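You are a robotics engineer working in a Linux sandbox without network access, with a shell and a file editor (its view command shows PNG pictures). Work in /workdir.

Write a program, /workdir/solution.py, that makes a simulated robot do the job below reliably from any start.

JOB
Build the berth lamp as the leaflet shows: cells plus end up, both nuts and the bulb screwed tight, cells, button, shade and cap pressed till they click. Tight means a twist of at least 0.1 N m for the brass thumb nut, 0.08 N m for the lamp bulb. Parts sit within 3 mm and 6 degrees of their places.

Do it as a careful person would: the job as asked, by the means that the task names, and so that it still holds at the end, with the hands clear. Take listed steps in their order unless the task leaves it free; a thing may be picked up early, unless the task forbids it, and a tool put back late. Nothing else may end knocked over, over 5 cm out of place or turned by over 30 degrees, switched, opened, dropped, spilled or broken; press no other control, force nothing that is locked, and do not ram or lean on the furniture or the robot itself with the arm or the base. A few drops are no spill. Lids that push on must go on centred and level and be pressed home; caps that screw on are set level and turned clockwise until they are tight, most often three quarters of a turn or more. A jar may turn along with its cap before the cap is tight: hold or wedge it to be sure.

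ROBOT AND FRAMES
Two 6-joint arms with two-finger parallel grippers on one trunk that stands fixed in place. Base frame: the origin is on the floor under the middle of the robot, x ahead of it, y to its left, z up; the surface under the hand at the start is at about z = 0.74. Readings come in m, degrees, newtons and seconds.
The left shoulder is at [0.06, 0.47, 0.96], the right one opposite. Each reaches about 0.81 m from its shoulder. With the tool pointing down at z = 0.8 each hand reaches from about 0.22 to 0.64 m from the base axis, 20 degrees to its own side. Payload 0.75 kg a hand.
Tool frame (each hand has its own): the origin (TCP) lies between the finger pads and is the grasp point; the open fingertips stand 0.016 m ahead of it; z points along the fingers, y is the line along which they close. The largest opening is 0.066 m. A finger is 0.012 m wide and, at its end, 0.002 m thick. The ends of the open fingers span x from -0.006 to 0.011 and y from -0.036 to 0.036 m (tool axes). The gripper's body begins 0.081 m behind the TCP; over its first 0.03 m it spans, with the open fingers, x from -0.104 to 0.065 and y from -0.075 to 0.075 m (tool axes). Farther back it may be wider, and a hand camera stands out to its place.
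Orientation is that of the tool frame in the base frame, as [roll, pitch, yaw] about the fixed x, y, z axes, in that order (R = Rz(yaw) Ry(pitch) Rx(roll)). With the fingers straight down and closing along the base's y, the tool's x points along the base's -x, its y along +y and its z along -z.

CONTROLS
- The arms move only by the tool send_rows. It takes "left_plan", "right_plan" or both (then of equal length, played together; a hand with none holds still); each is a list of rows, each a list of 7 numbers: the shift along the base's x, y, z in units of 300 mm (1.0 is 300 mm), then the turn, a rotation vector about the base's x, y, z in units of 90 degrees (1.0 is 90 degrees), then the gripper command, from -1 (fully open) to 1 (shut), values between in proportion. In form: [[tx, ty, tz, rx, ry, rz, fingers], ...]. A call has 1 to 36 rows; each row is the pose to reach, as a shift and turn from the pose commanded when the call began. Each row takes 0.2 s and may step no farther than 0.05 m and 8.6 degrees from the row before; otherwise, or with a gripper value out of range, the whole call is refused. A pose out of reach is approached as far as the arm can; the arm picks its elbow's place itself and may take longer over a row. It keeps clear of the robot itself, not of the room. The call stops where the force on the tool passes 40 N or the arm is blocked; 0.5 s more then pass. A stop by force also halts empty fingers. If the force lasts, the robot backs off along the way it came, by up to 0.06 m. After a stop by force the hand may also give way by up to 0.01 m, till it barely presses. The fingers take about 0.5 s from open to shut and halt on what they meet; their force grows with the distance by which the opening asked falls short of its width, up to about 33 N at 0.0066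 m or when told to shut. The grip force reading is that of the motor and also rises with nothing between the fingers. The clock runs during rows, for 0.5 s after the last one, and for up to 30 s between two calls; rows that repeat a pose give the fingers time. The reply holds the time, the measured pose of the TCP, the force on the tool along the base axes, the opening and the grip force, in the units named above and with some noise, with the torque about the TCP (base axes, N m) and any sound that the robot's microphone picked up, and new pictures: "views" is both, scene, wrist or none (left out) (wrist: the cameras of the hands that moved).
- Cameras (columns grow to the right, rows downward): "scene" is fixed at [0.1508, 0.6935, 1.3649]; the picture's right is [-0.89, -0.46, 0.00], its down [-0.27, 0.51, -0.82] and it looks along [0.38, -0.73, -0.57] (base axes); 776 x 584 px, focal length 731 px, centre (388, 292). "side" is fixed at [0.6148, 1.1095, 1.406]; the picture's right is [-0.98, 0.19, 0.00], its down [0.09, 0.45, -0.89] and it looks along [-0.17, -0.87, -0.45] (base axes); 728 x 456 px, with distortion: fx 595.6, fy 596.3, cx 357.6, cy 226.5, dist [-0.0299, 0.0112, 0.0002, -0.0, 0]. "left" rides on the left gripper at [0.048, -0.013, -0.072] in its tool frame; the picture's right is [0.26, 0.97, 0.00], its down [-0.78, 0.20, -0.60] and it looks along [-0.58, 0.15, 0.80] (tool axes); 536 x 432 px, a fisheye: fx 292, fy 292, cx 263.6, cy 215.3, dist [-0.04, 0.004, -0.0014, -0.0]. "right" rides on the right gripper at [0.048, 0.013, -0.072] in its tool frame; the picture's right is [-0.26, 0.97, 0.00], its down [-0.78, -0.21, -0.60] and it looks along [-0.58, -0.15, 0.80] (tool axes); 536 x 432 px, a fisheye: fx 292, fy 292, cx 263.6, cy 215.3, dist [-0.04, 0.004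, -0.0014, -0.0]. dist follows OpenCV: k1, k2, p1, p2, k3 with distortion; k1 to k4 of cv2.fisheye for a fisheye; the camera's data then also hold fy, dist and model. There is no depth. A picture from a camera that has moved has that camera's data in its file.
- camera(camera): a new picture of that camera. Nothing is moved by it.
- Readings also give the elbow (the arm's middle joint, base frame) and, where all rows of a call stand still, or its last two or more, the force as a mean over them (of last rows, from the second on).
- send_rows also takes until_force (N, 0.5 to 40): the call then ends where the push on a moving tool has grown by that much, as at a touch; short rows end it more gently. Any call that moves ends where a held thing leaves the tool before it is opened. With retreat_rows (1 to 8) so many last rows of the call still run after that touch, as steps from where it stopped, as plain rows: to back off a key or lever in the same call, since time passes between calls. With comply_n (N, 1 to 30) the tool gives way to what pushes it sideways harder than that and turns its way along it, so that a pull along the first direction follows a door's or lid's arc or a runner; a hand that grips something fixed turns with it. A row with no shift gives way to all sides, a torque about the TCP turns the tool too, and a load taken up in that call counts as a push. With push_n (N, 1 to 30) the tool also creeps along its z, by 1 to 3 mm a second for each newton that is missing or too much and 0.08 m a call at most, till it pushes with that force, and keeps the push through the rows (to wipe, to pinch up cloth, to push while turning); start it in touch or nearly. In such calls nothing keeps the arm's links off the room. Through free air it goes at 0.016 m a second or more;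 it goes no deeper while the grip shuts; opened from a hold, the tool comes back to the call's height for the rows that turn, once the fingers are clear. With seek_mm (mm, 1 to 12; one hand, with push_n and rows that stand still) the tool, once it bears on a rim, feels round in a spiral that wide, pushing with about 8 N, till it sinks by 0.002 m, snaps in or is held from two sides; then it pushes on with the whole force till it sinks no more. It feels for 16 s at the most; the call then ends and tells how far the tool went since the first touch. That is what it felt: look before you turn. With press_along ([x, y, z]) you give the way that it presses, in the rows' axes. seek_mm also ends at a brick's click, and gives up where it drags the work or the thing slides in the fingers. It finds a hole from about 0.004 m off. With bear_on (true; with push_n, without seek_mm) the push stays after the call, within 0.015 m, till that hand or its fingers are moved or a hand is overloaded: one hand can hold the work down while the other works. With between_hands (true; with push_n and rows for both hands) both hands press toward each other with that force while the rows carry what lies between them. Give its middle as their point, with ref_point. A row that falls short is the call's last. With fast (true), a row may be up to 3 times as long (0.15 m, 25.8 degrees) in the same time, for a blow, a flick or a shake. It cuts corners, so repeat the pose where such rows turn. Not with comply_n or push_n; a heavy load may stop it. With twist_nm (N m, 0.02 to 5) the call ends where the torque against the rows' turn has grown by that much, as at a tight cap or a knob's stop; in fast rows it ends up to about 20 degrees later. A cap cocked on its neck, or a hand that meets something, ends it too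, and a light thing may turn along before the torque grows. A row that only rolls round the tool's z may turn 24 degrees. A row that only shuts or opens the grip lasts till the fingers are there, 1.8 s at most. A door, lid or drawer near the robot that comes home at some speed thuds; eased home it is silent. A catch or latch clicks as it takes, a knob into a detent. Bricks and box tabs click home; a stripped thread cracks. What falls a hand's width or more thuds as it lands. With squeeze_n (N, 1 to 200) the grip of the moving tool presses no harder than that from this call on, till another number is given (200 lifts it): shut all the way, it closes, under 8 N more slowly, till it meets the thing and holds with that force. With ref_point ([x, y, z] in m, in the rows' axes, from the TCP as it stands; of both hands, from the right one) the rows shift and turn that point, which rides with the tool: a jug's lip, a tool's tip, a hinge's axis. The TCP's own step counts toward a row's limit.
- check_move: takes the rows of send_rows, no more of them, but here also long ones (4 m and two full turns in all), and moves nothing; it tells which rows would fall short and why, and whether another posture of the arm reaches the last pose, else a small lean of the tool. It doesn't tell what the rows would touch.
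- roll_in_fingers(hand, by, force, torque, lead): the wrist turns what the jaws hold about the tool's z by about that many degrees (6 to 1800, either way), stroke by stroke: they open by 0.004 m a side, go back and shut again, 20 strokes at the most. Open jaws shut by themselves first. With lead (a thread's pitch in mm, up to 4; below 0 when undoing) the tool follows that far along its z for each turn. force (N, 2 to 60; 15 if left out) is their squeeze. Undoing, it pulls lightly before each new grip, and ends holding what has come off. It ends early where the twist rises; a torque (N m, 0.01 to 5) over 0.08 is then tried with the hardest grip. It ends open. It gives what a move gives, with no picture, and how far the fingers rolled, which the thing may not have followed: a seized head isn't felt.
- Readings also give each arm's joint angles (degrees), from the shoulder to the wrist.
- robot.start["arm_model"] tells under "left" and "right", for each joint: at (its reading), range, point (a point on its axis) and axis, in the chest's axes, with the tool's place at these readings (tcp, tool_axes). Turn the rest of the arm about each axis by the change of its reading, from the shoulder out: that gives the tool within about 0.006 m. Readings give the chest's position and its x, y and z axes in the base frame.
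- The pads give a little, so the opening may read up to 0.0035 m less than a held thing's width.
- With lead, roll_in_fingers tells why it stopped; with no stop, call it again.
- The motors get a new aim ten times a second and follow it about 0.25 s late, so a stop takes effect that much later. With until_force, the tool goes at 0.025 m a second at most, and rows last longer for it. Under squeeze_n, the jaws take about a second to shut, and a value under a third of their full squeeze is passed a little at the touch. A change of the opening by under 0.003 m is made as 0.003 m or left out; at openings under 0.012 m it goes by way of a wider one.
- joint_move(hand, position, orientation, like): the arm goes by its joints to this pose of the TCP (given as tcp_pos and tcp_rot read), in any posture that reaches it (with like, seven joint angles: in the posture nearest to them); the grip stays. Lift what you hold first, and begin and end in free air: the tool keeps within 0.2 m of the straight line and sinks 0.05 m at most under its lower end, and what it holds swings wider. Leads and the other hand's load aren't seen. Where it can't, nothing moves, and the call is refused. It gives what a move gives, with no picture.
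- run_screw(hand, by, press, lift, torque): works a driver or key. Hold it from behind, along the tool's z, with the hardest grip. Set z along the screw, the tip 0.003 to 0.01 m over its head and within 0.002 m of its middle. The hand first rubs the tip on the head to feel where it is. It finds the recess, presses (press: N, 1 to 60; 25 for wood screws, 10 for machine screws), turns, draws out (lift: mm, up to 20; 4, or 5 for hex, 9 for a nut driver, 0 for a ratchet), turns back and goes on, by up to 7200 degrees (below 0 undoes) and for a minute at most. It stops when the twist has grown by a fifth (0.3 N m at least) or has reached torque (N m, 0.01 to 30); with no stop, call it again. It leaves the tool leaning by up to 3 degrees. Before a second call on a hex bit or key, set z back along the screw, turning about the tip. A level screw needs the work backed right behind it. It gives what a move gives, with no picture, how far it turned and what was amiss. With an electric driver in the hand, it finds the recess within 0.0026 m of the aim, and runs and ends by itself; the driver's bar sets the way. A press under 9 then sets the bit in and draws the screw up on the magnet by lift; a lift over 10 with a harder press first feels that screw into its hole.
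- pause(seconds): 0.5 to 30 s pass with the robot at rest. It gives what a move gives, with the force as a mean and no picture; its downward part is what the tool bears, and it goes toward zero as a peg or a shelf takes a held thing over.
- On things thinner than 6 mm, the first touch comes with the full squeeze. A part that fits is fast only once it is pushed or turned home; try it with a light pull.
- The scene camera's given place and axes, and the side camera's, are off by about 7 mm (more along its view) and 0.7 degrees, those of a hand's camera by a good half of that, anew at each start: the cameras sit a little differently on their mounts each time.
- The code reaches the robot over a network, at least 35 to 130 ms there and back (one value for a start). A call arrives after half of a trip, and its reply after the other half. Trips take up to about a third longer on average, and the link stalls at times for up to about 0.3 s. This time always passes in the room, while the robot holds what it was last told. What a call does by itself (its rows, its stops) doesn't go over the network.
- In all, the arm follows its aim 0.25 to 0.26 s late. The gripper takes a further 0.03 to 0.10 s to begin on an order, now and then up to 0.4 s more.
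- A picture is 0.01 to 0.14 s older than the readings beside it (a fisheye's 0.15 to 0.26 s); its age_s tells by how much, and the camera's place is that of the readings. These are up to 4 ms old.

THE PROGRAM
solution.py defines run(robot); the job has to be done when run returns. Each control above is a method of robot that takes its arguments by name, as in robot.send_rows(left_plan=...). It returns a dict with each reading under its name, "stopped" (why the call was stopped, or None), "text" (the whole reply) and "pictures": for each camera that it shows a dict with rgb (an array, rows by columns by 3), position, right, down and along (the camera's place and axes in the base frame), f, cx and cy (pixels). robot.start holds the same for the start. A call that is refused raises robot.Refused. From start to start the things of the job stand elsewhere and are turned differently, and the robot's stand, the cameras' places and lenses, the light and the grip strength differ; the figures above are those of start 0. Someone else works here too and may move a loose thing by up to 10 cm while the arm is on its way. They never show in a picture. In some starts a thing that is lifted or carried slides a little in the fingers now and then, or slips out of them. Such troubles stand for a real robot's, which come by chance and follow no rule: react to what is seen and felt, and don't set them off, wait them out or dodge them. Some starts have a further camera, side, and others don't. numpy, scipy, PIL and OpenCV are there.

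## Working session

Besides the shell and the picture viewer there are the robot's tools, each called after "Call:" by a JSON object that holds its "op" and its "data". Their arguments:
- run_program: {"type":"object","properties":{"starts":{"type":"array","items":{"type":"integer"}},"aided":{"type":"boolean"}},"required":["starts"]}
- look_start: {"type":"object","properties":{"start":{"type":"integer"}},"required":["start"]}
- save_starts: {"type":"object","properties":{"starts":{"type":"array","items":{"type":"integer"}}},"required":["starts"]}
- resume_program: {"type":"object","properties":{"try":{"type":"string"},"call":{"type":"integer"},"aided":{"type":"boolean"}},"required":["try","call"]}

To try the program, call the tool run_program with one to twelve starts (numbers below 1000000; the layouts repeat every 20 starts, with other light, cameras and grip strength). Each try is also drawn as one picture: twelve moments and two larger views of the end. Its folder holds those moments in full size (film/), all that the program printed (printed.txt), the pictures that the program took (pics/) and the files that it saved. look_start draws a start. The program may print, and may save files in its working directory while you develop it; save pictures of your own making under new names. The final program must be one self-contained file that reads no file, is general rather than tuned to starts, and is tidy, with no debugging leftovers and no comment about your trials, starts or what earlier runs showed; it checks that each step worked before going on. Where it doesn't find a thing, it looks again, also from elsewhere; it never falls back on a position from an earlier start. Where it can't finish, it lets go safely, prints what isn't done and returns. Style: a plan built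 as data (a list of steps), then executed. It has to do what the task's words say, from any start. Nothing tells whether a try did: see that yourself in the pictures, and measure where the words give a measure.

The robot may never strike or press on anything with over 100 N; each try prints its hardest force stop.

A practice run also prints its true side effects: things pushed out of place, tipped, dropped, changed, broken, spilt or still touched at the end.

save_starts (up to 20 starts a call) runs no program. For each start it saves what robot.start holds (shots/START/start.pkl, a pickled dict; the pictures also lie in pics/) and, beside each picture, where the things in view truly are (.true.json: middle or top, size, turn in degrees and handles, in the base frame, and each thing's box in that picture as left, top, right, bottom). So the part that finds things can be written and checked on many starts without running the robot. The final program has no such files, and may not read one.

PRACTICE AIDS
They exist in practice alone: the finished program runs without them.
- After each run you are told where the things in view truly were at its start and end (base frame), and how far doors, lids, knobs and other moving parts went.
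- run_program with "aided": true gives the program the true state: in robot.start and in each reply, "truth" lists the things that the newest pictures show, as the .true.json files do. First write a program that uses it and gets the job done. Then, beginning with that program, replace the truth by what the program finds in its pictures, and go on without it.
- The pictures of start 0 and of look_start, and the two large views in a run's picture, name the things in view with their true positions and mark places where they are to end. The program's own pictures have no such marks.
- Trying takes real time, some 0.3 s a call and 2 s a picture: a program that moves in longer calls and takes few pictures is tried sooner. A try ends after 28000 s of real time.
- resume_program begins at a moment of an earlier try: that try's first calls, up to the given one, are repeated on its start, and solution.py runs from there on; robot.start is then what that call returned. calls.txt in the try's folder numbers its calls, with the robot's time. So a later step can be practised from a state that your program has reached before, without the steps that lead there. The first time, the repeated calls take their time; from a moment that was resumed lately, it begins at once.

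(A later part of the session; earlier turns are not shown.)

```bash
cd /workdir && cat src/c_view.py src/b_models.py; cat tools/p109.py tools/slidetest.py tools/post.py
```

```text
# ---------------------------------------------------------------- pictures

def colour_features(rgb):
    """Red and blue against green, and brightness against the board's grey, all as logarithms."""
    logs = np.log(np.maximum(rgb, 0) + 0.06)
    return np.stack([logs[..., 0] - logs[..., 1], logs[..., 2] - logs[..., 1], logs.max(-1)], -1)


def palette_table():
    """How well each of 64 by 64 by 64 white-balanced colours suits each material, and then its absence (0 to 1)."""
    levels = (np.arange(64, dtype=np.float32) / 44) ** 2
    features = colour_features(np.stack(np.meshgrid(levels, levels, levels, indexing='ij'), -1).reshape(-1, 3))
    odds = np.zeros((ANY + 1, len(features)), np.float32)
    for colour, middle, scatter in PALETTE:
        away = (((features - np.float32(middle)) / np.float32(scatter)) ** 2).sum(1)
        np.maximum(odds[colour], 1 / (1 + (away / 7) ** 3), out=odds[colour])
    odds[ANY] = 1
    return np.vstack([odds, 1 - odds])


ODDS, ALL_BUT = palette_table(), ANY + 1


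class View:
    """One picture with its lens and the camera's pose."""

    def __init__(self, picture, grey=None):
        self.rgb = np.asarray(picture['rgb'], np.float32)
        self.size = np.array(self.rgb.shape[1::-1])
        self.focal = np.array([picture['f'], picture.get('fy', picture['f'])])
        self.middle = np.array([picture['cx'], picture['cy']])
        self.fisheye = picture.get('model') == 'fisheye'
        self.bend = np.asarray(picture.get('dist', [0, 0]), float)[:4 if self.fisheye else 2]
        axes = np.array([picture['right'], picture['down'], picture['along']]).T
        self.pose = pose(picture['position'], Rotation.from_matrix(axes).as_matrix())
        self.riders = []
        self.balance(np.array([1, 1.03, 1]) * (135 if self.fisheye else 112) if grey is None else grey)

    def balance(self, grey):
        self.grey = np.asarray(grey, np.float32)
        self.image = cv2.GaussianBlur(self.rgb, (0, 0), 0.6) / self.grey
        levels = np.minimum(np.sqrt(self.image) * 44 + 0.5, 63).astype(np.int32)
        self.codes = levels[..., 0] << 12 | levels[..., 1] << 6 | levels[..., 2]

    def grid(self, pitch):
        pixels = np.mgrid[pitch // 2:self.size[0]:pitch, pitch // 2:self.size[1]:pitch].reshape(2, -1).T
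        return pixels[self.shows(pixels)]

    def rebalance(self, bodies):
        """Sets the white balance by where the board's top and the table should show."""
        pixels = self.grid(14)
        colours = self.cast(bodies, pixels)[1]
        greys = self.rgb[pixels[:, 1], pixels[:, 0]] / np.where((colours == MAT)[:, None], MAT_TO_GREY, 1) + 1
        away = np.abs(colour_features(greys / self.grey) * [1, 1, 0.25]).max(1)
        usable = np.isin(colours, (GREY, MAT)) & (away < 0.15)
        if usable.sum() > 20:
            greys = greys[usable]
            self.balance(np.median(greys / greys[:, 1:2], 0) * np.median(greys[:, 1]))

    @property
    def eye(self):
        return self.pose[:3, 3]

    def stretch(self, r):
        return 1 + sum(k * r ** (2 * i + 2) for i, k in enumerate(self.bend))

    def project(self, points):
        local = apply(inverse(self.pose), points)
        off = np.hypot(local[..., 0], local[..., 1]) + 1e-12
        angle = np.minimum(np.arctan2(off, local[..., 2]), 1.4 if self.fisheye else 1.0)
        r = angle if self.fisheye else np.tan(angle)
        return local[..., :2] * (r * self.stretch(r) / off)[..., None] * self.focal + self.middle

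    def rays(self, pixels):
        flat = (np.asarray(pixels, float) - self.middle) / self.focal
        r = seen = np.linalg.norm(flat, axis=-1, keepdims=True) + 1e-12
        for _ in range(6):
            r = seen / self.stretch(r)
        angle = r if self.fisheye else np.arctan(r)
        return np.concatenate([flat / seen * np.sin(angle), np.cos(angle)], -1) @ self.pose[:3, :3].T

    def on_level(self, pixels, z):
        """Where the rays of these pixels pass the height z."""
        rays = self.rays(pixels)
        return self.eye + rays * ((z - self.eye[2]) / np.minimum(rays[..., 2:], -1e-3))

    def shows(self, pixels, margin=3):
        inside = ((pixels >= margin) & (pixels <= self.size - 1 - margin)).all(-1)
        if self.fisheye:
            inside &= np.linalg.norm(pixels - self.middle, axis=-1) < 1.05 * self.focal[0] - margin
        return inside

    def suits(self, pixels, colours):
        """How well the picture suits these materials at these pixels."""
        x, y = (np.clip(np.rint(pixels[..., k]), 0, self.size[k] - 1).astype(int) for k in (0, 1))
        return ODDS[colours, self.codes[y, x]]

    def cast(self, bodies, pixels):
        riders = [Body(rider.solids, self.pose @ rider.pose) for rider in self.riders]
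        return cast(list(bodies) + riders, self.eye, self.rays(pixels))


class Outline:
    """The edges of some bodies that a view should show, and the materials on their two sides."""

    SIDE = 1.3

    def __init__(self, view, bodies, others=(), spacing=6.0):
        self.view, self.bodies = view, bodies
        found = []
        for number, body in enumerate(bodies):
            eye = apply(inverse(body.pose), view.eye)
            nearest = max(min(norm(s.centre - eye) for s in body.solids), 0.05)
            p, t, keep, solid = solid_edges(body.solids, eye, max(spacing * nearest / view.focal[0], 1.2 * MM))
            found.append((apply(body.pose, p[keep]), t[keep] @ body.pose[:3, :3].T, np.full(keep.sum(), number),
                          solid[keep]))
        points, tangents, owner, solid = (np.concatenate(column) for column in zip(*found))
        pixels = view.project(points)
        along = view.project(points + 1e-4 * tangents) - pixels
        keep = view.shows(pixels, 4)
        points, pixels, owner, solid = points[keep], pixels[keep], owner[keep], solid[keep]
        normals = unit(along[keep]) @ np.array([[0, 1], [-1, 0]])
        distance = np.linalg.norm(points - view.eye, axis=1)
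        sides = np.concatenate([pixels - self.SIDE * normals, pixels + self.SIDE * normals])
        depth, colour, upward, met, which = (a.reshape(2, -1) for a in view.cast([*bodies, *others], sides))
        behind = depth > distance - 1.5 * MM - 4 * distance / view.focal[0]
        own = (which == solid) & (met == owner)
        seen = own.any(0) & (own | behind).all(0) & behind.any(0) & ~((colour == ANY) & (met >= 0)).any(0)
        colour = np.where(met < 0, ALL_BUT + colour[::-1], colour)
        rise = np.where(colour[0] == colour[1], np.round(upward[1] - upward[0]), 0)
        keep = seen & ((colour[0] != colour[1]) | (rise != 0))
        self.owner, self.normals = owner[keep], normals[keep]
        self.colours, self.rise = colour[:, keep], np.sign(rise[keep])
        self.local = points[keep]
        for number, body in enumerate(bodies):
            self.local[self.owner == number] = apply(inverse(body.pose), self.local[self.owner == number])

    def keep(self, index):
        self.owner, self.normals, self.rise = self.owner[index], self.normals[index], self.rise[index]
        self.local, self.colours = self.local[index], self.colours[:, index]

    def points(self):
        poses = np.array([body.pose for body in self.bodies])[self.owner]
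        return np.einsum('nij,nj->ni', poses[:, :3, :3], self.local) + poses[:, :3, 3]

    def linearise(self, movers):
        """The edge pixels, and how they move (x, y by 6 numbers a mover) as the movers are nudged."""
        points = self.points()
        pixels = self.view.project(points)
        slope = np.stack([self.view.project(points + 1e-5 * axis) - pixels for axis in np.eye(3)], -1) / 1e-5
        rates = np.zeros((len(points), 2, 6 * len(movers)))
        for k, mover in enumerate(movers):
            share = -np.ones(len(points)) if mover is self.view else np.array(
                [body.moves_with(mover) for body in self.bodies], float)[self.owner]
            lever = (points - mover.pose[:3, 3])[:, None]
            rates[:, :, 6 * k:6 * k + 6] = share[:, None, None] * np.concatenate([slope, np.cross(lever, slope)], -1)
        return pixels, rates

    def agreement(self, pixels, side):
        """How well the materials beside these pixels suit the edges."""
        before = self.view.suits(pixels - side * self.normals, self.colours[0])
        return before * self.view.suits(pixels + side * self.normals, self.colours[1])

    def search(self, pixels, reach, lenience=0.0):
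        """Looks across each edge for the step between its materials: its offset and a trust in it.

        A step between other colours gets the share lenience of the trust.
        """
        steps = np.arange(-reach - 2, reach + 2.01, 0.5)
        line = (pixels + steps[:, None, None] * self.normals).astype(np.float32)
        rgb = cv2.remap(self.view.image, line[..., 0], line[..., 1], cv2.INTER_LINEAR, borderMode=cv2.BORDER_REPLICATE)
        change = rgb[5:-3] - rgb[3:-5]
        slope = np.linalg.norm(change, axis=-1)
        contrast = slope / (0.15 + rgb[4:-4].max(-1))
        suits = self.view.suits(line[:-8], self.colours[0]) * self.view.suits(line[8:], self.colours[1])
        suits = np.maximum(suits, lenience) * (change.sum(-1) * self.rise >= 0)
        peak = (slope >= np.roll(slope, 1, 0)) & (slope >= np.roll(slope, -1, 0))
        peak[[0, -1]] = False
        trust = peak * suits * contrast ** 2 / (contrast ** 2 + 0.06 ** 2)
        best = (trust * np.sqrt(contrast) / (1 + (steps[4:-4, None] / reach) ** 2)).argmax(0)
        best, column = np.clip(best, 1, len(slope) - 2), np.arange(len(pixels))
        a, b, c = (slope[best + k, column] for k in (-1, 0, 1))
        fine = np.clip(0.5 * (a - c) / np.minimum(a - 2 * b + c, -1e-6), -0.5, 0.5)
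        return steps[4:-4][best] + 0.5 * fine, trust[best, column]


class Fit:
    """Nudges cameras and bodies till the bodies' edges lie on the pictures' edges.

    free maps each view or body that may move to the covariance of its pose.
    """

    EDGE_NOISE = 1.2

    def __init__(self, views, bodies, free, others=(), spacing=6.0):
        self.views, self.bodies, self.others, self.spacing = views, bodies, others, spacing
        self.movers = list(free)
        self.first = [mover.pose.copy() for mover in self.movers]
        self.prior = np.zeros((6 * len(free),) * 2)
        for k, covariance in enumerate(free.values()):
            self.prior[6 * k:6 * k + 6, 6 * k:6 * k + 6] = covariance + 1e-12 * np.eye(6)
        self.evidence = np.zeros_like(self.prior)
        self.hits, self.edges = np.zeros(len(bodies)), np.zeros(len(bodies))

    def outlines(self):
        outlines = [Outline(view, self.bodies, self.others, self.spacing) for view in self.views]
        return [outline for outline in outlines if len(outline.owner)]

    def offset(self):
        return np.concatenate([difference(m.pose, T) for m, T in zip(self.movers, self.first)])

    def nudge(self, step):
        for k, mover in enumerate(self.movers):
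            mover.pose = nudged(mover.pose, step[6 * k:6 * k + 6])

    def move_to(self, poses):
        for mover, T in zip(self.movers, poses):
            mover.pose = T

    def undo(self):
        self.move_to(self.first)

    def roughly(self, draws=700, rounds=5):
        """Draws poses from the prior, and again around the best ones, by the materials alone."""
        random = np.random.default_rng(1)
        samples = []
        for outline in self.outlines():
            outline.keep(random.permutation(np.flatnonzero(outline.rise == 0))[:250])
            samples.append((outline, *outline.linearise(self.movers)))
        if not sum(len(pixels) for _, pixels, _ in samples):
            return self
        root = np.linalg.cholesky(self.prior)
        elite = np.zeros((1, len(root)))
        for k in range(rounds):
            width = 1.2 * 0.5 ** k
            trials = elite[random.integers(len(elite), size=draws)] + width * random.normal(size=(draws, len(root)))
            trials = np.vstack([elite, trials])
            score = -0.3 * (trials ** 2).sum(1)
            for outline, pixels, rates in samples:
                moved = pixels + np.einsum('nij,mj->mni', rates @ root, trials, optimize=True)
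                score += sum(outline.agreement(moved, side).sum(1) for side in (2, 2 + 8 * width / 1.2))
            elite = trials[np.argsort(-score)[:12]]
        self.nudge(root @ elite[0])
        return self

    def finely(self, reaches=(8, 5, 3, 2), lenience=0.0):
        for k, reach in enumerate(reaches):
            if k % 2 == 0 or k == len(reaches) - 1:
                outlines = self.outlines()
            found = []
            for outline in outlines:
                pixels, rates = outline.linearise(self.movers)
                found.append((np.einsum('ni,nij->nj', outline.normals, rates),
                              *outline.search(pixels, reach, lenience), outline.owner))
            if not found:
                return self
            rows, offsets, trust, owner = map(np.concatenate, zip(*found))
            step, information = np.zeros(len(self.prior)), np.linalg.inv(self.prior)
            for scale in np.geomspace(reach, max(0.22 * reach, 0.5), 6):
                weight = trust / (1 + ((offsets - rows @ step) / scale) ** 2) ** 2
                self.evidence = (rows.T * weight) @ rows / self.EDGE_NOISE ** 2
                pull = (rows.T * weight) @ offsets / self.EDGE_NOISE ** 2 - information @ self.offset()
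                step = np.linalg.solve(self.evidence + information, pull)
            self.nudge(step)
        good = (trust > 0.25) & (np.abs(offsets - rows @ step) < 1.0)
        self.hits = np.bincount(owner, good, len(self.bodies))
        self.edges = np.bincount(owner, minlength=len(self.bodies))
        return self

    @property
    def share(self):
        """The share of the edges that the pictures confirm."""
        return self.hits.sum() / max(self.edges.sum(), 10)

    def covariance(self, mover):
        k = 6 * self.movers.index(mover)
        return np.linalg.inv(self.evidence + np.linalg.inv(self.prior))[k:k + 6, k:k + 6]


# ---------------------------------------------------------------- models (mm)

TABLE_Z, BOARD_Z = 0.740, 0.752
TABLE = [block(640, 1100, -30, -12, MAT, (-180, 0)), *[block(110, 290, -30, -12, MAT, (195, y)) for y in (-405, 405)]]
RACK_HOLES = [(-80, 124), (-80, 160), (-80, 196)]
RING = (-80, -125)
BOARD_SIZE = np.array([0.25, 0.6])
BOARD_MODEL = [block(250, 600, -12, -0.4, WOOD), block(238.8, 589, -1, 0, GREY),
               block(26, 100, 0, 14, WOOD, RACK_HOLES[1], [rod(7.6, 3, 14, WOOD, hole) for hole in RACK_HOLES]),
               rod(15, 0, 13.5, WOOD, RING, [rod(7.5, 1, 13.5, WOOD, RING)])]

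WELLS = [(26, 0), (0, 0), (-26, 0)]
POSTS = [(0, 40), (0, -40)]
PIN = (-77, 0)
FOOT_MODEL = [Lathe([(59, 0), (61.8, 2.5), (61.8, 16.8), (60.8, 18)], BLUE),
              rod(60.8, 18, 23.2, BLUE, bores=[rod(56.7, 18.05, 23.2, BLUE)]), rod(56.71, 17, 18.06, BLUE),
              block(36.5, 35, 0, 15.8, BLUE, (-73.25, 0)), rod(2.1, 15.8, 28, DARK, PIN),
              block(72, 20, 18, 26.2, DARK, bores=[rod(7.15, 18.2, 26.2, HOLE, well) for well in WELLS]),
              *[rod(4.66, 18, 58.8, BRASS, post) for post in POSTS],
              *[rod(2.5, 58.8, 72.8, BRASS, post) for post in POSTS]]

PLATE_MODEL = [prism([(a * x, b * y) for x, y in ((12, 48), (38, 12)) for a in (-1, 1) for b in (-1, 1)], 0, 2.8, GREEN,
                     [rod(3.1, 0, 2.8, HOLE, post) for post in POSTS]),
               rod(10.45, 2.8, 16.9, WHITE, bores=[rod(7.1, 4, 16.9, HOLE)])]
CELL_MODEL = [rod(6.95, 0, 0.3, STEEL), rod(6.95, 0.3, 37.6, GREEN), rod(6.95, 37.6, 48.1, LABEL),
              rod(6.95, 48.1, 48.4, STEEL), rod(2.7, 48.4, 50.2, STEEL)]
NUT_MODEL = [rod(7.2, 0, 3.6, BRASS, bores=[rod(2.7, 0, 3.6, HOLE)]),
             Lathe([(7.9, 3.6), (8.9, 4), (8.9, 21.7), (8.1, 24)], BRASS, bores=[rod(2.7, 3.6, 24, HOLE)])]
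BULB_MODEL = [rod(6.75, 0, 15.4, STEEL),
              Lathe([(7.1, 15.4), (12.5, 21.5), (12.5, 45.1), (10.4, 49.9), (8.8, 52.6)], CREAM)]
BUTTON_MODEL = [Lathe([(9.9, 0), (9.9, 14.7), (9.2, 16)], DARK)]
SHADE_MODEL = [Lathe([(56, 0), (56, 81.5), (50.3, 95.6), (36.6, 105.7), (21, 110)], WHITE),
               rod(21, 110, 126, WHITE, bores=[rod(17.8, 111, 126, HOLE)])]
CAP_MODEL = [Lathe([(24.9, 0), (24.9, 15.2), (15, 19), (1, 21)], BLUE)]


def finger(sign):
    """A finger with its inner edge at y = 0: the wedge, and the knuckle that hides things from the camera."""
    wedge = [(-1.3, 0.08, 16.3), (8.8, 0.08, 16.3), (-1.3, 1.43, 16.3), (8.8, 1.43, 16.3),
             (15.4, 3.44, -18.7), (15.4, 18.3, -18.7), (-26.2, 6.9, -54.7), (-26.2, 16, -54.7)]
    side = [(15, -17), (22, -21), (29, -27), (33, -37), (31, -47), (27, -81), (-24, -81), (-24, -55)]
    knuckle = [(x, y, z) for x, z in side for y in (0.096 * (16 - max(z, -55)), 27)]
    return [Hull([(x, sign * y, z) for x, y, z in corners], colour)
            for corners, colour in ((wedge, DARK), (knuckle, ANY))]


TIP = np.array([3.5, 0, 16.3]) * MM
FINGERS = {sign: finger(sign) for sign in (1, -1)}


def fingers(gap):
    return [solid.moved(sign * gap / 2 * EY) for sign in FINGERS for solid in FINGERS[sign]]


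PALM = [block(50, 150, -110, -81, ANY), block(70, 76, -215, -110, ANY),
        Hull([(x, y, z) for x, z in ((25, -95), (40, -72), (58, -72), (65, -85), (50, -110)) for y in (-26, 26)], ANY),
        Hull([(x, y, z) for x, z in ((-25, -110), (-62, -79), (-104, -95), (-96, -125), (-55, -135))
              for y in (-22, 22)], ANY)]

PLATFORM = [block(400, 1400, 0, 835, ANY)]
CLOTHS = [Hull([(x, y, z) for x, y0, z in ((5, 420, -12), (70, 385, -12), (230, 385, -12), (60, 440, 135),
                                           (200, 440, 135)) for y in (y0, 600)], ANY),
          block(160, 200, -12, 70, ANY, (100, -510))]
LEAFLET = [Hull([(x + t, y, z) for x, z in ((0, 0), (151.5, 262.4)) for y in (-210, 210) for t in (0, 3)], WHITE)]
LEAFLET_STAND = [Hull([(x, y, z) for x, z in ((0, 0), (151.5, 262.4), (200, 0)) for y in (-210, 210)], ANY)]


class Kind:
    """A sort of part: its model, the material that gives it away, and the least signs of it that are believed.

    The signs are the share of its edges that a picture shows, and the mean evidence of its colours there.
    A round part looks the same when turned about its axis; one that tumbles may lie on its side or its top.
    It is gripped across its width, at one of the heights and with the fingertips one of the depths beyond (mm).
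    It is pressed with shut fingers on its very top, unless top gives another height and the opening there.
    """

    def __init__(self, name, solids, colour, signs, width=0, heights=(), depths=(), top=(),
                 is_round=True, tumbles=False):
        self.name, self.solids, self.colour, (self.least_edges, self.least_colour) = name, solids, colour, signs
        self.width, self.heights, self.depths = width * MM, np.array(heights) * MM, np.array(depths) * MM
        self.is_round, self.tumbles = is_round, tumbles
        bulk = max(solids, key=lambda solid: solid.reach)
        self.skin, self.heart = skin(solids, bulk.reach / 4), bulk.centre
        self.height = self.skin[:, 2].max()
        self.rim = np.linalg.norm(self.skin[self.skin[:, 2] < 0.1 * MM, :2], axis=1).max()
        self.top = np.array(top) * MM if top else (self.height, 0)
        self.middle = EZ * (self.skin[:, 2].min() + self.height) / 2
        self.reach = np.linalg.norm(self.skin - self.middle, axis=1).max()

    def attitudes(self, count):
        """The ways in which it may rest, at count headings."""
        headings = about(2, np.arange(count) * 2 * np.pi / count)
        upright = [np.eye(3)] if self.is_round else list(headings)
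        return upright + ([about(1, np.pi), *(headings @ about(1, np.pi / 2))] if self.tumbles else [])

    def resting(self, attitude, x, y, floor):
        """Its pose with its middle above x, y and its lowest point on a floor."""
        offset = attitude @ self.middle
        return pose([x - offset[0], y - offset[1], floor - (self.skin @ attitude[2]).min()], attitude)


BOARD = Kind('parts board', BOARD_MODEL, GREY, (0.2, 0), is_round=False)
FOOT = Kind('lamp foot', FOOT_MODEL, BLUE, (0.3, 0.8), 20.8, is_round=False)
PLATE = Kind('contact plate', PLATE_MODEL, GREEN, (0.3, 0.7), 20.9, [11], [5, 3], is_round=False)
CAP = Kind('shade cap', CAP_MODEL, BLUE, (0.3, 1.2), 49.8, [9], [5, 3])
SHADE = Kind('lamp shade', SHADE_MODEL, WHITE, (0.3, 0.1), 42, [120], [5], top=(109, 50))
BULB = Kind('lamp bulb', BULB_MODEL, CREAM, (0.3, 0.5), 25, [36], [8, 5], tumbles=True)
CELL = Kind('cell', CELL_MODEL, GREEN, (0.25, 0.25), 13.9, [42, 34, 25], [7, 4.5, 3], tumbles=True)
BUTTON = Kind('button', BUTTON_MODEL, DARK, (0.5, 0.2), 19.4, [10], [5, 3], tumbles=True)
NUT = Kind('thumb nut', NUT_MODEL, BRASS, (0.28, 0.35), 17.6, [16, 12], [7, 4], tumbles=True)
STOCK = [FOOT, PLATE, CAP, SHADE, BULB, CELL, CELL, CELL, BUTTON, NUT, NUT]
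exec(open('/workdir/tools/post.py').read())
P=Post('runs/034_start109',912,'runs/033_start109'); b=P.b
arm=P.at(945,'right',35); b.foot_doubt=sliding(3,3)
for k in range(2): f=b.register(b.picture(arm)); print(f.share,b.foot.place/MM,azimuth(b.foot.pose[:3,0])/DEG)
ims=[];lab=[]
arm=P.at(961,'right',66); v=b.look(arm)
cell=b.all_of(BUTTON)[0]
arm=P.at(964,'right',29.4); print(b.confirm(cell,b.look(arm)), cell.middle)
grip=grips_of(BUTTON,0)[0]
arm=P.at(972,'right',18.3)
arm.held=cell; arm.in_hand=arm.as_taken=inverse(grip.pose); 
_fl=Bench.fit_load
def fl(s,v,h,sh,*an):
    r=_fl(s,v,h,sh,*an); print('     load',sh,'share %.2f'%r[0].share,r[0].hits,r[0].edges,'vs grip',difference(r[1],inverse(grip.pose))/U); return r
Bench.fit_load=fl
for n in (972,974,976,979,985):
    arm=P.at(n,'right',18.3); b.touched(); print(n)
    Handler.check_load(b,arm)
    v=b.picture(arm); f=b.register(v); print('   reg',f.share,f.hits,b.foot.place/MM,azimuth(b.foot.pose[:3,0])/DEG)
    print('   watched',apply(inverse(b.foot.pose),cell.place)/MM,'tilt %.1f'%(cell.tilt/DEG),'tip z',apply(inverse(b.foot.pose),apply(arm.tool,TIP))/MM)
    v.riders=v.riders[:1]
    ims.append(overlay(v,[b.foot,cell],[o for o in b.others(arm) if o is not b.foot],3,2.2)[150:720,540:1080]); lab.append(str(n))
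arm.held=None
arm=P.at(993,'right',29); v=b.look(arm); cell.pose=b.seat(PLAN[7],0.0175); 
ims.append(overlay(v,[b.foot,cell],[o for o in b.others(arm) if o not in (b.foot,cell)],3,2.2)[150:720,540:1080]); lab.append('993')
print(b.measure(arm,PLAN[7],cell,2), b.height(PLAN[7],cell))
mont(ims,3,1.0,'out/m.png',lab)
# the believed in-hand pose is set off as if the part had slid; how often does check_load find the truth again?
exec(open('/workdir/tools/lib.py').read())
import io, collections
def old_check(self, arm):
    view = self.look(arm)
    fit, in_hand = self.fit_load(view, arm.as_taken, 0.5, 1, 1)
    for shift, angle, enough in ((2, 6, 0.8), (5, 20, 0.6)):
        if fit.share < enough:
            wider, slid = self.fit_load(view, arm.in_hand, shift, angle, 1)
            if wider.share > max(fit.share + 0.08, 0.45):
                fit, in_hand, arm.as_taken = wider, slid, slid
    if fit.share > 0.4: arm.in_hand = in_hand
    return fit.share > 0.4
rng=np.random.default_rng(0); res=collections.defaultdict(list)
for run in sys.argv[1:]:
    K=load(run+'/looks.pkl'); R=Replay(run); seen=collections.Counter()
    for n in sorted(K):
        b=_L(io.BytesIO(K[n][0])).load(); b.robot=R; R.n=n; arm=b.arms[K[n][1]=='right']
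        if not arm.held or rng.random()>0.3: continue
        kind=arm.held.kind
        v=b.look(arm); f,true=b.fit_load(v,arm.as_taken,0.5,1)
        if f.share<0.55: continue
        b.look=lambda a:v
        down=-arm.tool[2,:3]
        for case in ('none','slide','swing'):
            drop=0 if case=='none' else rng.uniform(3,min(11,kind.height/MM/2.5)) if case=='slide' else rng.uniform(0,3)
            sw=rng.normal(0,2) if case=='slide' else rng.choice([-1,1])*rng.uniform(6,20) if case=='swing' else 0
            tip=rng.normal(0,2) if case=='slide' and kind is CELL else 0
            H=pose(TIP,turn(np.array([tip,sw,0])*DEG))@pose(-TIP)
            wrong=H@shifted(true,-drop*MM*down); out=[]
            for check in (Handler.check_load,):
                arm.in_hand=arm.as_taken=wrong; ok=check(b,arm); e=difference(arm.in_hand,true)/U
                out.append(norm(e[:3])<2.5 and angle_between(arm.in_hand[:3,2],true[:3,2])<4*DEG)
            res[kind.name,case].append(out)
for k in sorted(res): print(k,len(res[k]),np.mean(res[k],0).round(2))
# helpers to replay the pictures of a final-build run with the calibration of a dev run of the same start
exec(open('/workdir/tools/lib.py').read())
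import io, copy
class Post:
    def __init__(s, dev, state, run):
        s.b=load(f'{dev}/state_{state}.pkl'); s.b.robot=s; s.run=run
        R=Replay(dev); s.mounts={}
        for arm in s.b.arms:
            n=next(n for n,f in R.P.items() if f.endswith(arm.side+'.png'))
            e=R.L[n]; T=stated_pose(e[arm.side+'_tcp_pos'],e[arm.side+'_tcp_rot']) if arm.side+'_tcp_pos' in e else None
            if T is None:
                e=R.L[n-1]; T=stated_pose(e[arm.side+'_tcp_pos'],e[arm.side+'_tcp_rot'])
            s.mounts[arm.side]=inverse(T)@View(picture(R.P[n])).pose
    def at(s, n, side, gap=None):
        s.pic=picture(f'{s.run}/pics/{n:03d}_{side}.png'); arm=s.b.arms[side=='right']
        arm.q=arm.chain.backward(View(s.pic).pose@inverse(s.mounts[side]))
        if gap is not None: arm.gap=gap*MM
        if arm.held: arm.held.pose=arm.tool@arm.in_hand
        return arm
    def camera(s,camera): return {'pictures':{camera:s.pic}}
```

```bash
cd /workdir && export OPENBLAS_NUM_THREADS=1 && cat tools/ed.py && sed -n 1,400p src/d_arm.py
```

```text
import glob
def path(f): return glob.glob('/workdir/src/%s*.py'%f)[0]
def sub(f,a,b,c=1):
    f=path(f); s=open(f).read(); assert a in s,(f,a); open(f,'w').write(s.replace(a,b,c))
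def between(f,a,b,new):
    """replaces from the start of a up to (not including) b"""
    f=path(f); s=open(f).read(); i=s.index(a); j=s.index(b,i) if b else len(s); open(f,'w').write(s[:i]+new+s[j:])


# ---------------------------------------------------------------- arms

class Failed(Exception):
    """A step did not work this time."""


UPPER_ARM, ELBOW_OFFSET = np.hypot(0.05955, 0.3), np.arctan2(0.05955, 0.3)
FOREARM, HAND_LENGTH = 0.3, 0.19974
STIFFNESS = np.array([139, 230, 375, 49, 120, 15])
LIFT = np.eye(6)[1]
FULL_GAP = 0.066
RESOLUTION = np.repeat([0.1 * MM, 0.01 * DEG], 3)
COMB = np.interp(np.arange(20), [0, 3, 10, 19], [0, 1.5, -2, 2.5]) * MM


def stated_pose(position, angles):
    return pose(position, Rotation.from_euler('xyz', angles, degrees=True).as_matrix())


def gravity_load(q):
    """The torque of the arm's weight on each joint."""
    _, lift, elbow, roll, bend, _ = np.moveaxis(q, -1, 0)
    sine, cosine = np.sin(lift + elbow), np.cos(lift + elbow)
    at_elbow = 4.2 * sine + 0.9 * (np.cos(bend) * sine + np.sin(bend) * np.cos(roll) * cosine)
    return np.stack([0 * lift, 6.7 * np.sin(lift + ELBOW_OFFSET) + at_elbow, at_elbow,
                     -0.9 * np.sin(bend) * np.sin(roll) * sine,
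                     0.9 * (np.sin(bend) * cosine + np.cos(bend) * np.cos(roll) * sine), 0 * lift], -1)


class Chain:
    """An arm's geometry as its motors read it."""

    def __init__(self, shoulder):
        self.shoulder = np.asarray(shoulder, float)
        self.signs = np.where([1, 0, 0, 1, 0, 1], -np.sign(shoulder[1]), 1)

    def forward(self, q):
        a = np.moveaxis(q * self.signs, -1, 0)
        base = about(2, a[0])
        upper, fore = base @ about(1, a[1] + ELBOW_OFFSET), base @ about(1, a[1] + a[2])
        hand = fore @ about(2, a[3]) @ about(1, a[4]) @ about(2, a[5])
        return pose(self.shoulder + (UPPER_ARM * upper + FOREARM * fore + HAND_LENGTH * hand)[..., 2], hand)

    def backward(self, T):
        """The posture for a tool pose; out of reach, the arm is stretched."""
        x, y, z = np.moveaxis(T[..., :3, 3] - HAND_LENGTH * T[..., :3, 2] - self.shoulder, -1, 0)
        cosine = (x * x + y * y + z * z - UPPER_ARM ** 2 - FOREARM ** 2) / (2 * UPPER_ARM * FOREARM)
        elbow, swing = np.arccos(np.clip(cosine, -1, 1)), np.arctan2(y, x)
        lift = np.arctan2(np.hypot(x, y), z) - np.arctan2(FOREARM * np.sin(elbow), UPPER_ARM + FOREARM * np.cos(elbow))
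        M = np.swapaxes(about(2, swing) @ about(1, lift + elbow), -1, -2) @ T[..., :3, :3]
        return self.signs * np.stack([swing, lift - ELBOW_OFFSET, elbow + ELBOW_OFFSET,
                                      np.arctan2(M[..., 1, 2], M[..., 0, 2]), np.arccos(np.clip(M[..., 2, 2], -1, 1)),
                                      np.arctan2(M[..., 2, 1], -M[..., 2, 0])], -1)

    def rates(self, q, point=(0, 0, 0)):
        """How a point of the tool shifts, and how the tool turns, as each joint turns."""
        poses = self.forward(q + 1e-6 * np.eye(7, 6, -1)) @ pose(point)
        return np.array([difference(T, poses[0]) for T in poses[1:]]).T / 1e-6


def strain(q):
    """A cost of postures that grows toward the joints' limits and the arm's dead points."""
    low, high = np.array([[-100, -60, 30, -115, 16, -168], [130, 67.5, 150, 115, 120, 168]]) * DEG
    margin = np.minimum(q - low, high - q) / (np.array([20, 12, 25, 70, 30, 60]) * DEG)
    return np.where(margin.min(-1) < 0, np.inf, (np.maximum(1 - margin, 0) ** 2).sum(-1))


class Calibration:
    """A Kalman filter that learns from the hand camera's fitted poses where the tool truly is."""

    OFFSET, SAG, BASE, MOUNT, LOCAL = (slice(6 * k, 6 * k + 6) for k in range(5))
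    ROUGHNESS = spread(0.5, 0.12)
    IGNORANCE = block_diag(np.diag((np.array([0.7, 0.7, 0.7, 2.5, 2.5, 2.5]) * DEG) ** 2),
                           np.diag((np.array([0, 0.06, 0.12, 0.6, 0.6, 0]) * DEG) ** 2),
                           spread([15, 15, 8], [0.3, 0.3, 1.2]), np.zeros((12, 12)))

    def __init__(self, chain, mount, mount_covariance):
        self.chain, self.first_mount = chain, mount
        self.state = np.zeros(30)
        self.covariance = self.IGNORANCE + block_diag(np.zeros((18, 18)), mount_covariance, self.ROUGHNESS)
        self.last = None

    def base(self, state):
        middle = pose([0.45, 0, TABLE_Z])
        return nudged(middle, state[self.BASE]) @ inverse(middle)

    def tool(self, q, state=None):
        state = self.state if state is None else state
        true = q + state[self.OFFSET] + state[self.SAG] * gravity_load(q)
        return nudged(self.base(state) @ self.chain.forward(true), state[self.LOCAL])

    def mount(self, state=None):
        return nudged(self.first_mount, (self.state if state is None else state)[self.MOUNT])

    def posture(self, T):
        true = self.chain.backward(inverse(self.base(self.state)) @ nudged(T, -self.state[self.LOCAL]))
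        q = true - self.state[self.OFFSET]
        return q - self.state[self.SAG] * gravity_load(q)

    def forget(self, kept):
        fade = np.ones(len(self.state))
        fade[self.LOCAL] = kept
        self.state, self.covariance = self.state * fade, self.covariance * np.outer(fade, fade)
        self.covariance[self.LOCAL, self.LOCAL] += (1 - kept ** 2) * self.ROUGHNESS

    def expect(self, q):
        """The camera's pose in this posture."""
        if self.last is not None:
            self.forget(0.97 * np.exp(-norm(q - self.last)))
        poses = [self.tool(q, s) @ self.mount(s) for s in self.state + 1e-6 * np.eye(31, 30, -1)]
        self.last, self.expected = q, poses[0]
        self.rates = np.array([difference(T, poses[0]) for T in poses[1:]]).T / 1e-6
        return poses[0]

    def doubt(self, anew=False):
        """The covariance of the expected pose; if anew, as though little had been learnt."""
        return self.rates @ (self.covariance + 0.5 * anew * self.IGNORANCE) @ self.rates.T

    def learn(self, camera, covariance, anew):
        """Takes the camera's fitted pose and its covariance."""
        prior, self.covariance = self.doubt(anew), self.covariance + 0.5 * anew * self.IGNORANCE
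        gain = self.covariance @ self.rates.T @ np.linalg.inv(prior)
        self.state = self.state + gain @ difference(camera, self.expected)
        self.covariance = self.covariance - gain @ (prior - covariance) @ gain.T


class Friction:
    """The joints sag, and stick till their aim leads them by some angle. This learns by how much."""

    SAG = np.array([0, 0.18, 0.06, 0.1, 0.1, 0]) * DEG
    SCATTER = np.array([0.07, 0.17, 0.2, 0.1, 0.18, 0.12]) * DEG

    def __init__(self):
        self.state = np.array([[0, lead] for lead in (0.16, 1.17, 0.43, 0.16, 0.25, 0.2)]) * DEG
        self.covariance = np.array([np.diag([0.2 * DEG, 0.3 * lead]) ** 2 for lead in self.state[:, 1]])

    def aim(self, q, directions=0):
        bias, lead = self.state.T
        return q - self.SAG * gravity_load(q) + bias + directions * lead

    def learn(self, aim, q, directions):
        """Takes where the joints stopped under this aim, coming from these directions."""
        surprise = aim - self.aim(q, directions)
        for j in np.flatnonzero(directions):
            rate, P = np.array([1, directions[j]]), self.covariance[j]
            variance = rate @ P @ rate + self.SCATTER[j] ** 2
            gain = P @ rate / max(variance, surprise[j] ** 2 / 4)
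            self.state[j] += gain * surprise[j]
            self.covariance[j] = P - np.outer(gain, rate @ P) + np.diag([0.3, 0.15]) ** 2 * self.SCATTER[j] ** 2


class Arm:
    """Moves one arm to true poses."""

    def __init__(self, robot, side):
        self.robot, self.side = robot, side
        self.chain = Chain(np.add(robot.start['arm_model'][side]['point'][1], robot.start['chest position']).round(3))
        self.friction, self.clicked = Friction(), False
        self.read(robot.start)
        mount = inverse(self.chain.forward(self.q)) @ View(robot.start['pictures'][side]).pose
        self.calibration = Calibration(self.chain, mount, spread(3.5, 0.35))
        self.lose_aim()
        self.grip = -1.0
        self.partner = self.held = self.in_hand = self.as_taken = self.grey = None
        self.roll = np.eye(6)[5] * self.chain.signs
        self.outward, self.parked, self.held_gap = np.sign(self.chain.shoulder[1]), False, 0.0

    def read(self, reply):
        self.reply = reply
        reading = lambda name: np.array(reply[f'{self.side}_{name}'], float)
        q = np.delete(reading('joint angles'), 2) * DEG
        T = stated_pose(reading('tcp_pos'), reading('tcp_rot'))
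        weights = 1 / np.repeat([0.1 * MM, 0.05 * DEG], 3)
        rows = np.vstack([self.chain.rates(q) * weights[:, None], np.eye(6) / (0.04 * DEG)])
        self.q = q + np.linalg.lstsq(rows, np.r_[weights * difference(T, self.chain.forward(q)), np.zeros(6)], None)[0]
        self.gap = float(reading('finger_gap'))
        self.clicked |= 'snap' in (reply.get('heard') or '')

    @property
    def tool(self):
        return self.calibration.tool(self.q)

    def posture(self, T):
        return self.calibration.posture(T)

    def call(self, control, **arguments):
        """Works a control. Both arms are read, for an idle one creeps."""
        self.read(getattr(self.robot, control)(**arguments))
        self.partner.read(self.reply)
        if self.held:
            self.held.pose = self.tool @ self.in_hand
            if self.gap < 0.6 * self.held_gap:
                lost, self.held = self.held, None
                lost.fall()
                self.lose_aim()
                raise Failed(f'the {lost.kind.name} slipped out of the fingers')
        return self.reply

    def lose_aim(self):
        """After a call that has moved the aim by itself."""
        self.aim, self.aim_known = self.friction.aim(self.q), False
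        self.commanded = self.chain.forward(self.aim)

    def regain_aim(self):
        """Gives the motors a known aim again, where the arm stands."""
        if not self.aim_known:
            self.lose_aim()
            position = self.commanded[:3, 3].round(4)
            angles = Rotation.from_matrix(self.commanded[:3, :3]).as_euler('xyz', degrees=True).round(1)
            self.call('joint_move', hand=self.side, position=position.tolist(), orientation=angles.tolist(),
                      like=np.insert(self.aim / DEG, 2, 0).tolist())
            self.commanded, self.aim_known = stated_pose(position, angles), True

    def send(self, aims, **options):
        """Plays these joint aims, one a row, with more rows where a step is too long. Tells whether all were played.

        The robot rounds each row, so the commanded pose is kept by the rounded rows lest the two drift apart.
        """
        steps = []
        for before, aim in zip([self.aim, *aims], aims):
            step = difference(self.chain.forward(aim), self.chain.forward(before))
            turning = norm(step[3:]) / 8 if np.any(aim[:5] != before[:5]) else abs(aim[5] - before[5]) / 20
            count = int(max(norm(step[:3]) / 0.046, turning / DEG)) + 1
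            steps += [before + (aim - before) * k / count for k in range(1, count + 1)]
        for first in range(0, len(steps), 36):
            batch = np.array(steps[first:first + 36])
            rows = np.rint([difference(T, self.commanded) / RESOLUTION for T in self.chain.forward(batch)]) * RESOLUTION
            plan = [[*(row / np.repeat([0.3, 90 * DEG], 3)).tolist(), float(self.grip)] for row in rows]
            self.call('send_rows', **{f'{self.side}_plan': plan}, views='none', **options)
            self.aim, self.commanded = batch[-1], nudged(self.commanded, rows[-1])
            if self.reply['stopped'] or 'out of reach' in self.reply['text']:
                self.lose_aim()
                return False
        return True

    def aims(self, postures):
        """The aims that lead each moving joint through these postures, and the joints' last directions."""
        directions, turned, aims = np.zeros(6), self.q, []
        for q in postures:
            moving = np.abs(q - turned) > 0.02 * DEG
            directions, turned = np.where(moving, np.sign(q - turned), directions), np.where(moving, q, turned)
            aims.append(self.friction.aim(q, directions))
        return aims, directions

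    def follow(self, postures, free=True):
        """Goes through these postures and lets the joints rest; in free air that teaches their friction."""
        before = self.q
        aims, directions = self.aims(postures)
        if not self.send(aims + aims[-1:] * 2 + [self.friction.aim(postures[-1])]):
            raise Failed(f'the {self.side} arm was stopped on its way')
        if free and self.aim_known:
            moved = (self.q - before) * directions > 0.05 * DEG
            self.friction.learn(aims[-1], self.q, directions * (moved | (np.abs(postures[-1] - before) > 0.5 * DEG)))

    def line(self, T, pace):
        """The postures along the straight way to T, pace metres apart."""
        start = self.tool
        step = difference(T, start)
        count = int(max(norm(step[:3]) / pace, norm(step[3:]) / (6 * DEG))) + 1
        return list(self.posture(np.array([nudged(start, step * k / count) for k in range(1, count + 1)])))

    def go(self, T, pace=0.015, free=True):
        self.follow(self.line(T, pace), free)

    def exerting(self, force, point):
        """What the aim needs more for a point of the tool to exert this force."""
        return self.chain.rates(self.q, point)[:3].T @ force / STIFFNESS

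    def push(self, force, point):
        """Pushes with a point of the tool, gradually and without leaving the place."""
        way = np.linalg.solve(self.chain.rates(self.q, point), np.r_[unit(force), 0, 0, 0])
        aim = self.friction.aim(self.q, np.tanh(2 * way)) + self.exerting(force, point)
        self.send([self.aim + (aim - self.aim) * min(k / 4, 1) for k in range(1, 7)])

    def bearing(self, push, point):
        """The aim at which the shoulder is about to sink, and a point of the tool bears down with that push."""
        return self.friction.aim(self.q, LIFT) + self.exerting(-push * EZ, point)

    def comb(self, point, middle, reach=1.8 * MM, push=3.0):
        """Bears down, and slides a point of the tool to and fro about a middle, line by line. Yields after each line.

        The wrist alone does that: along the lines by its bend, which is stiff, and across them by its roll.
        """
        wrist = np.eye(6)[3:5]
        start, rates = self.bearing(push, point), self.chain.rates(self.q, point)[:2] @ wrist.T
        turned, rows = np.zeros(2), [start] * 3
        for k, (line, last) in enumerate(zip(COMB, [-1, *COMB])):
            if not self.send(rows):
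                raise Failed(f'the {self.side} hand was stopped while feeling for a hole')
            yield
            directions = np.array([np.sign(line - last), (-1) ** k])
            error = np.linalg.solve(rates, (middle - apply(self.tool, point))[:2])
            turned += error + np.array([line, directions[1] * reach]) / np.linalg.norm(rates, axis=0)
            aim = start + (turned + directions * self.friction.state[3:5, 1]) @ wrist
            rows = [*np.linspace(self.aim, aim, 8)[1:], aim]

    def twist(self, angle, pace, pitch, push):
        """Turns the last joint alone, clockwise and by steps, while the shoulder bears down and follows a thread.

        Yields the torque that the motor reads after each step.
        """
        start, way = self.bearing(push, TIP), self.roll - LIFT * pitch / (2 * np.pi) / self.chain.rates(self.q)[2, 1]
        for turned in np.arange(pace, angle + DEG, pace):
            if not self.send([start + way * turned] * 3):
                raise Failed(f'the {self.side} hand was stopped while screwing')
            yield -self.chain.forward(self.q)[:3, 2] @ self.reply[f'{self.side}_torque']

    def unwind(self, angle):
        """Turns the last joint alone to an angle, counted clockwise."""
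        self.send([self.aim + self.roll * (angle - self.aim @ self.roll)] * 3)

    def relax(self):
        self.send([self.friction.aim(self.q)] * 2)

    def lowered(self, point, z):
        """The posture in which the shoulder alone has brought a point of the tool to the height z."""
        q = self.q
        for _ in range(3):
            q = q + LIFT * (z - apply(self.calibration.tool(q), point)[2]) / self.chain.rates(q, point)[2, 1]
        return q

    def take_aim(self, T, point, slack, tilt, height, tries=12):
        """Hovers so that lowering the shoulder alone would bring a point of the tool to its place at pose T.

        Sticking joints move by jumps, so each try turns only those that are worth the risk.
        Tells whether that came within slack (mm) and tilt (degrees).
        """
        goal, scale = T @ pose(point), np.array([slack, slack, 0.2, tilt, tilt, tilt]) * np.repeat([MM, DEG], 3)
        for attempt in range(tries + 1):
            landing = self.lowered(point, goal[2, 3])
            error = difference(goal, self.calibration.tool(landing) @ pose(point)) / scale
            if max(norm(error[:2]), norm(error[3:5]), abs(error[5])) < 1 or attempt == tries:
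                return attempt < tries
            rates = self.chain.rates(landing, point) / scale[:, None]
            rates = rates - np.outer(rates[:, 1], rates[2] / rates[2, 1])
            risks = 0.5 * ((rates * Friction.SCATTER) ** 2).sum(0) + 0.05
            options = []
            for chosen in list(itertools.product((0, 1), (0,), *[(0, 1)] * 4))[1:]:
                used = rates * chosen
                step = np.linalg.solve(used.T @ used + np.eye(6) / (4 * DEG) ** 2, used.T @ error)
                options.append((norm(error - rates @ step) ** 2 + risks @ chosen, step))
            q = self.q + min(options, key=lambda option: option[0])[1]
            too_high = apply(self.calibration.tool(q), point)[2] - goal[2, 3] - height
            if abs(too_high) > 0.3 * height:
                q = q - LIFT * too_high / self.chain.rates(q, point)[2, 1]
            self.follow([q])

    def land(self, T, point, slack, tilt, height=5 * MM):
        """Comes down from above to a pose, as exactly as slack (mm) at a point of the tool and tilt (degrees) ask."""
        self.go(shifted(T, height * EZ), 0.008)
        self.take_aim(T, point, slack, tilt, height)
        self.follow([self.lowered(point, apply(T, point)[2])], free=False)

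    def open(self, gap):
        grip, self.held = 1 - 2 * min(gap, FULL_GAP) / FULL_GAP, None
        if abs(grip - self.grip) > 0.1:
            self.grip = grip
            self.send([self.aim] * 2)

    def release(self, play=10 * MM):
        """Opens the fingers by a little, if they are shut."""
        if self.grip == 1:
            self.open(self.gap + play)

    def shut_on(self, width, name, squeeze=200):
        self.grip = 1.0
        self.send([self.aim], squeeze_n=squeeze)
        if not -4 * MM < self.gap - width < 2.5 * MM:
            raise Failed(f'the fingers missed the {name}')

    def hold(self, part):
        """The fingers have shut on the part, and so have drawn its middle to theirs."""
        self.held, self.in_hand, self.held_gap = part, inverse(self.tool) @ part.pose, self.gap
        self.in_hand[1, 3] -= apply(self.in_hand, part.kind.middle)[1]
        self.as_taken = self.in_hand
```

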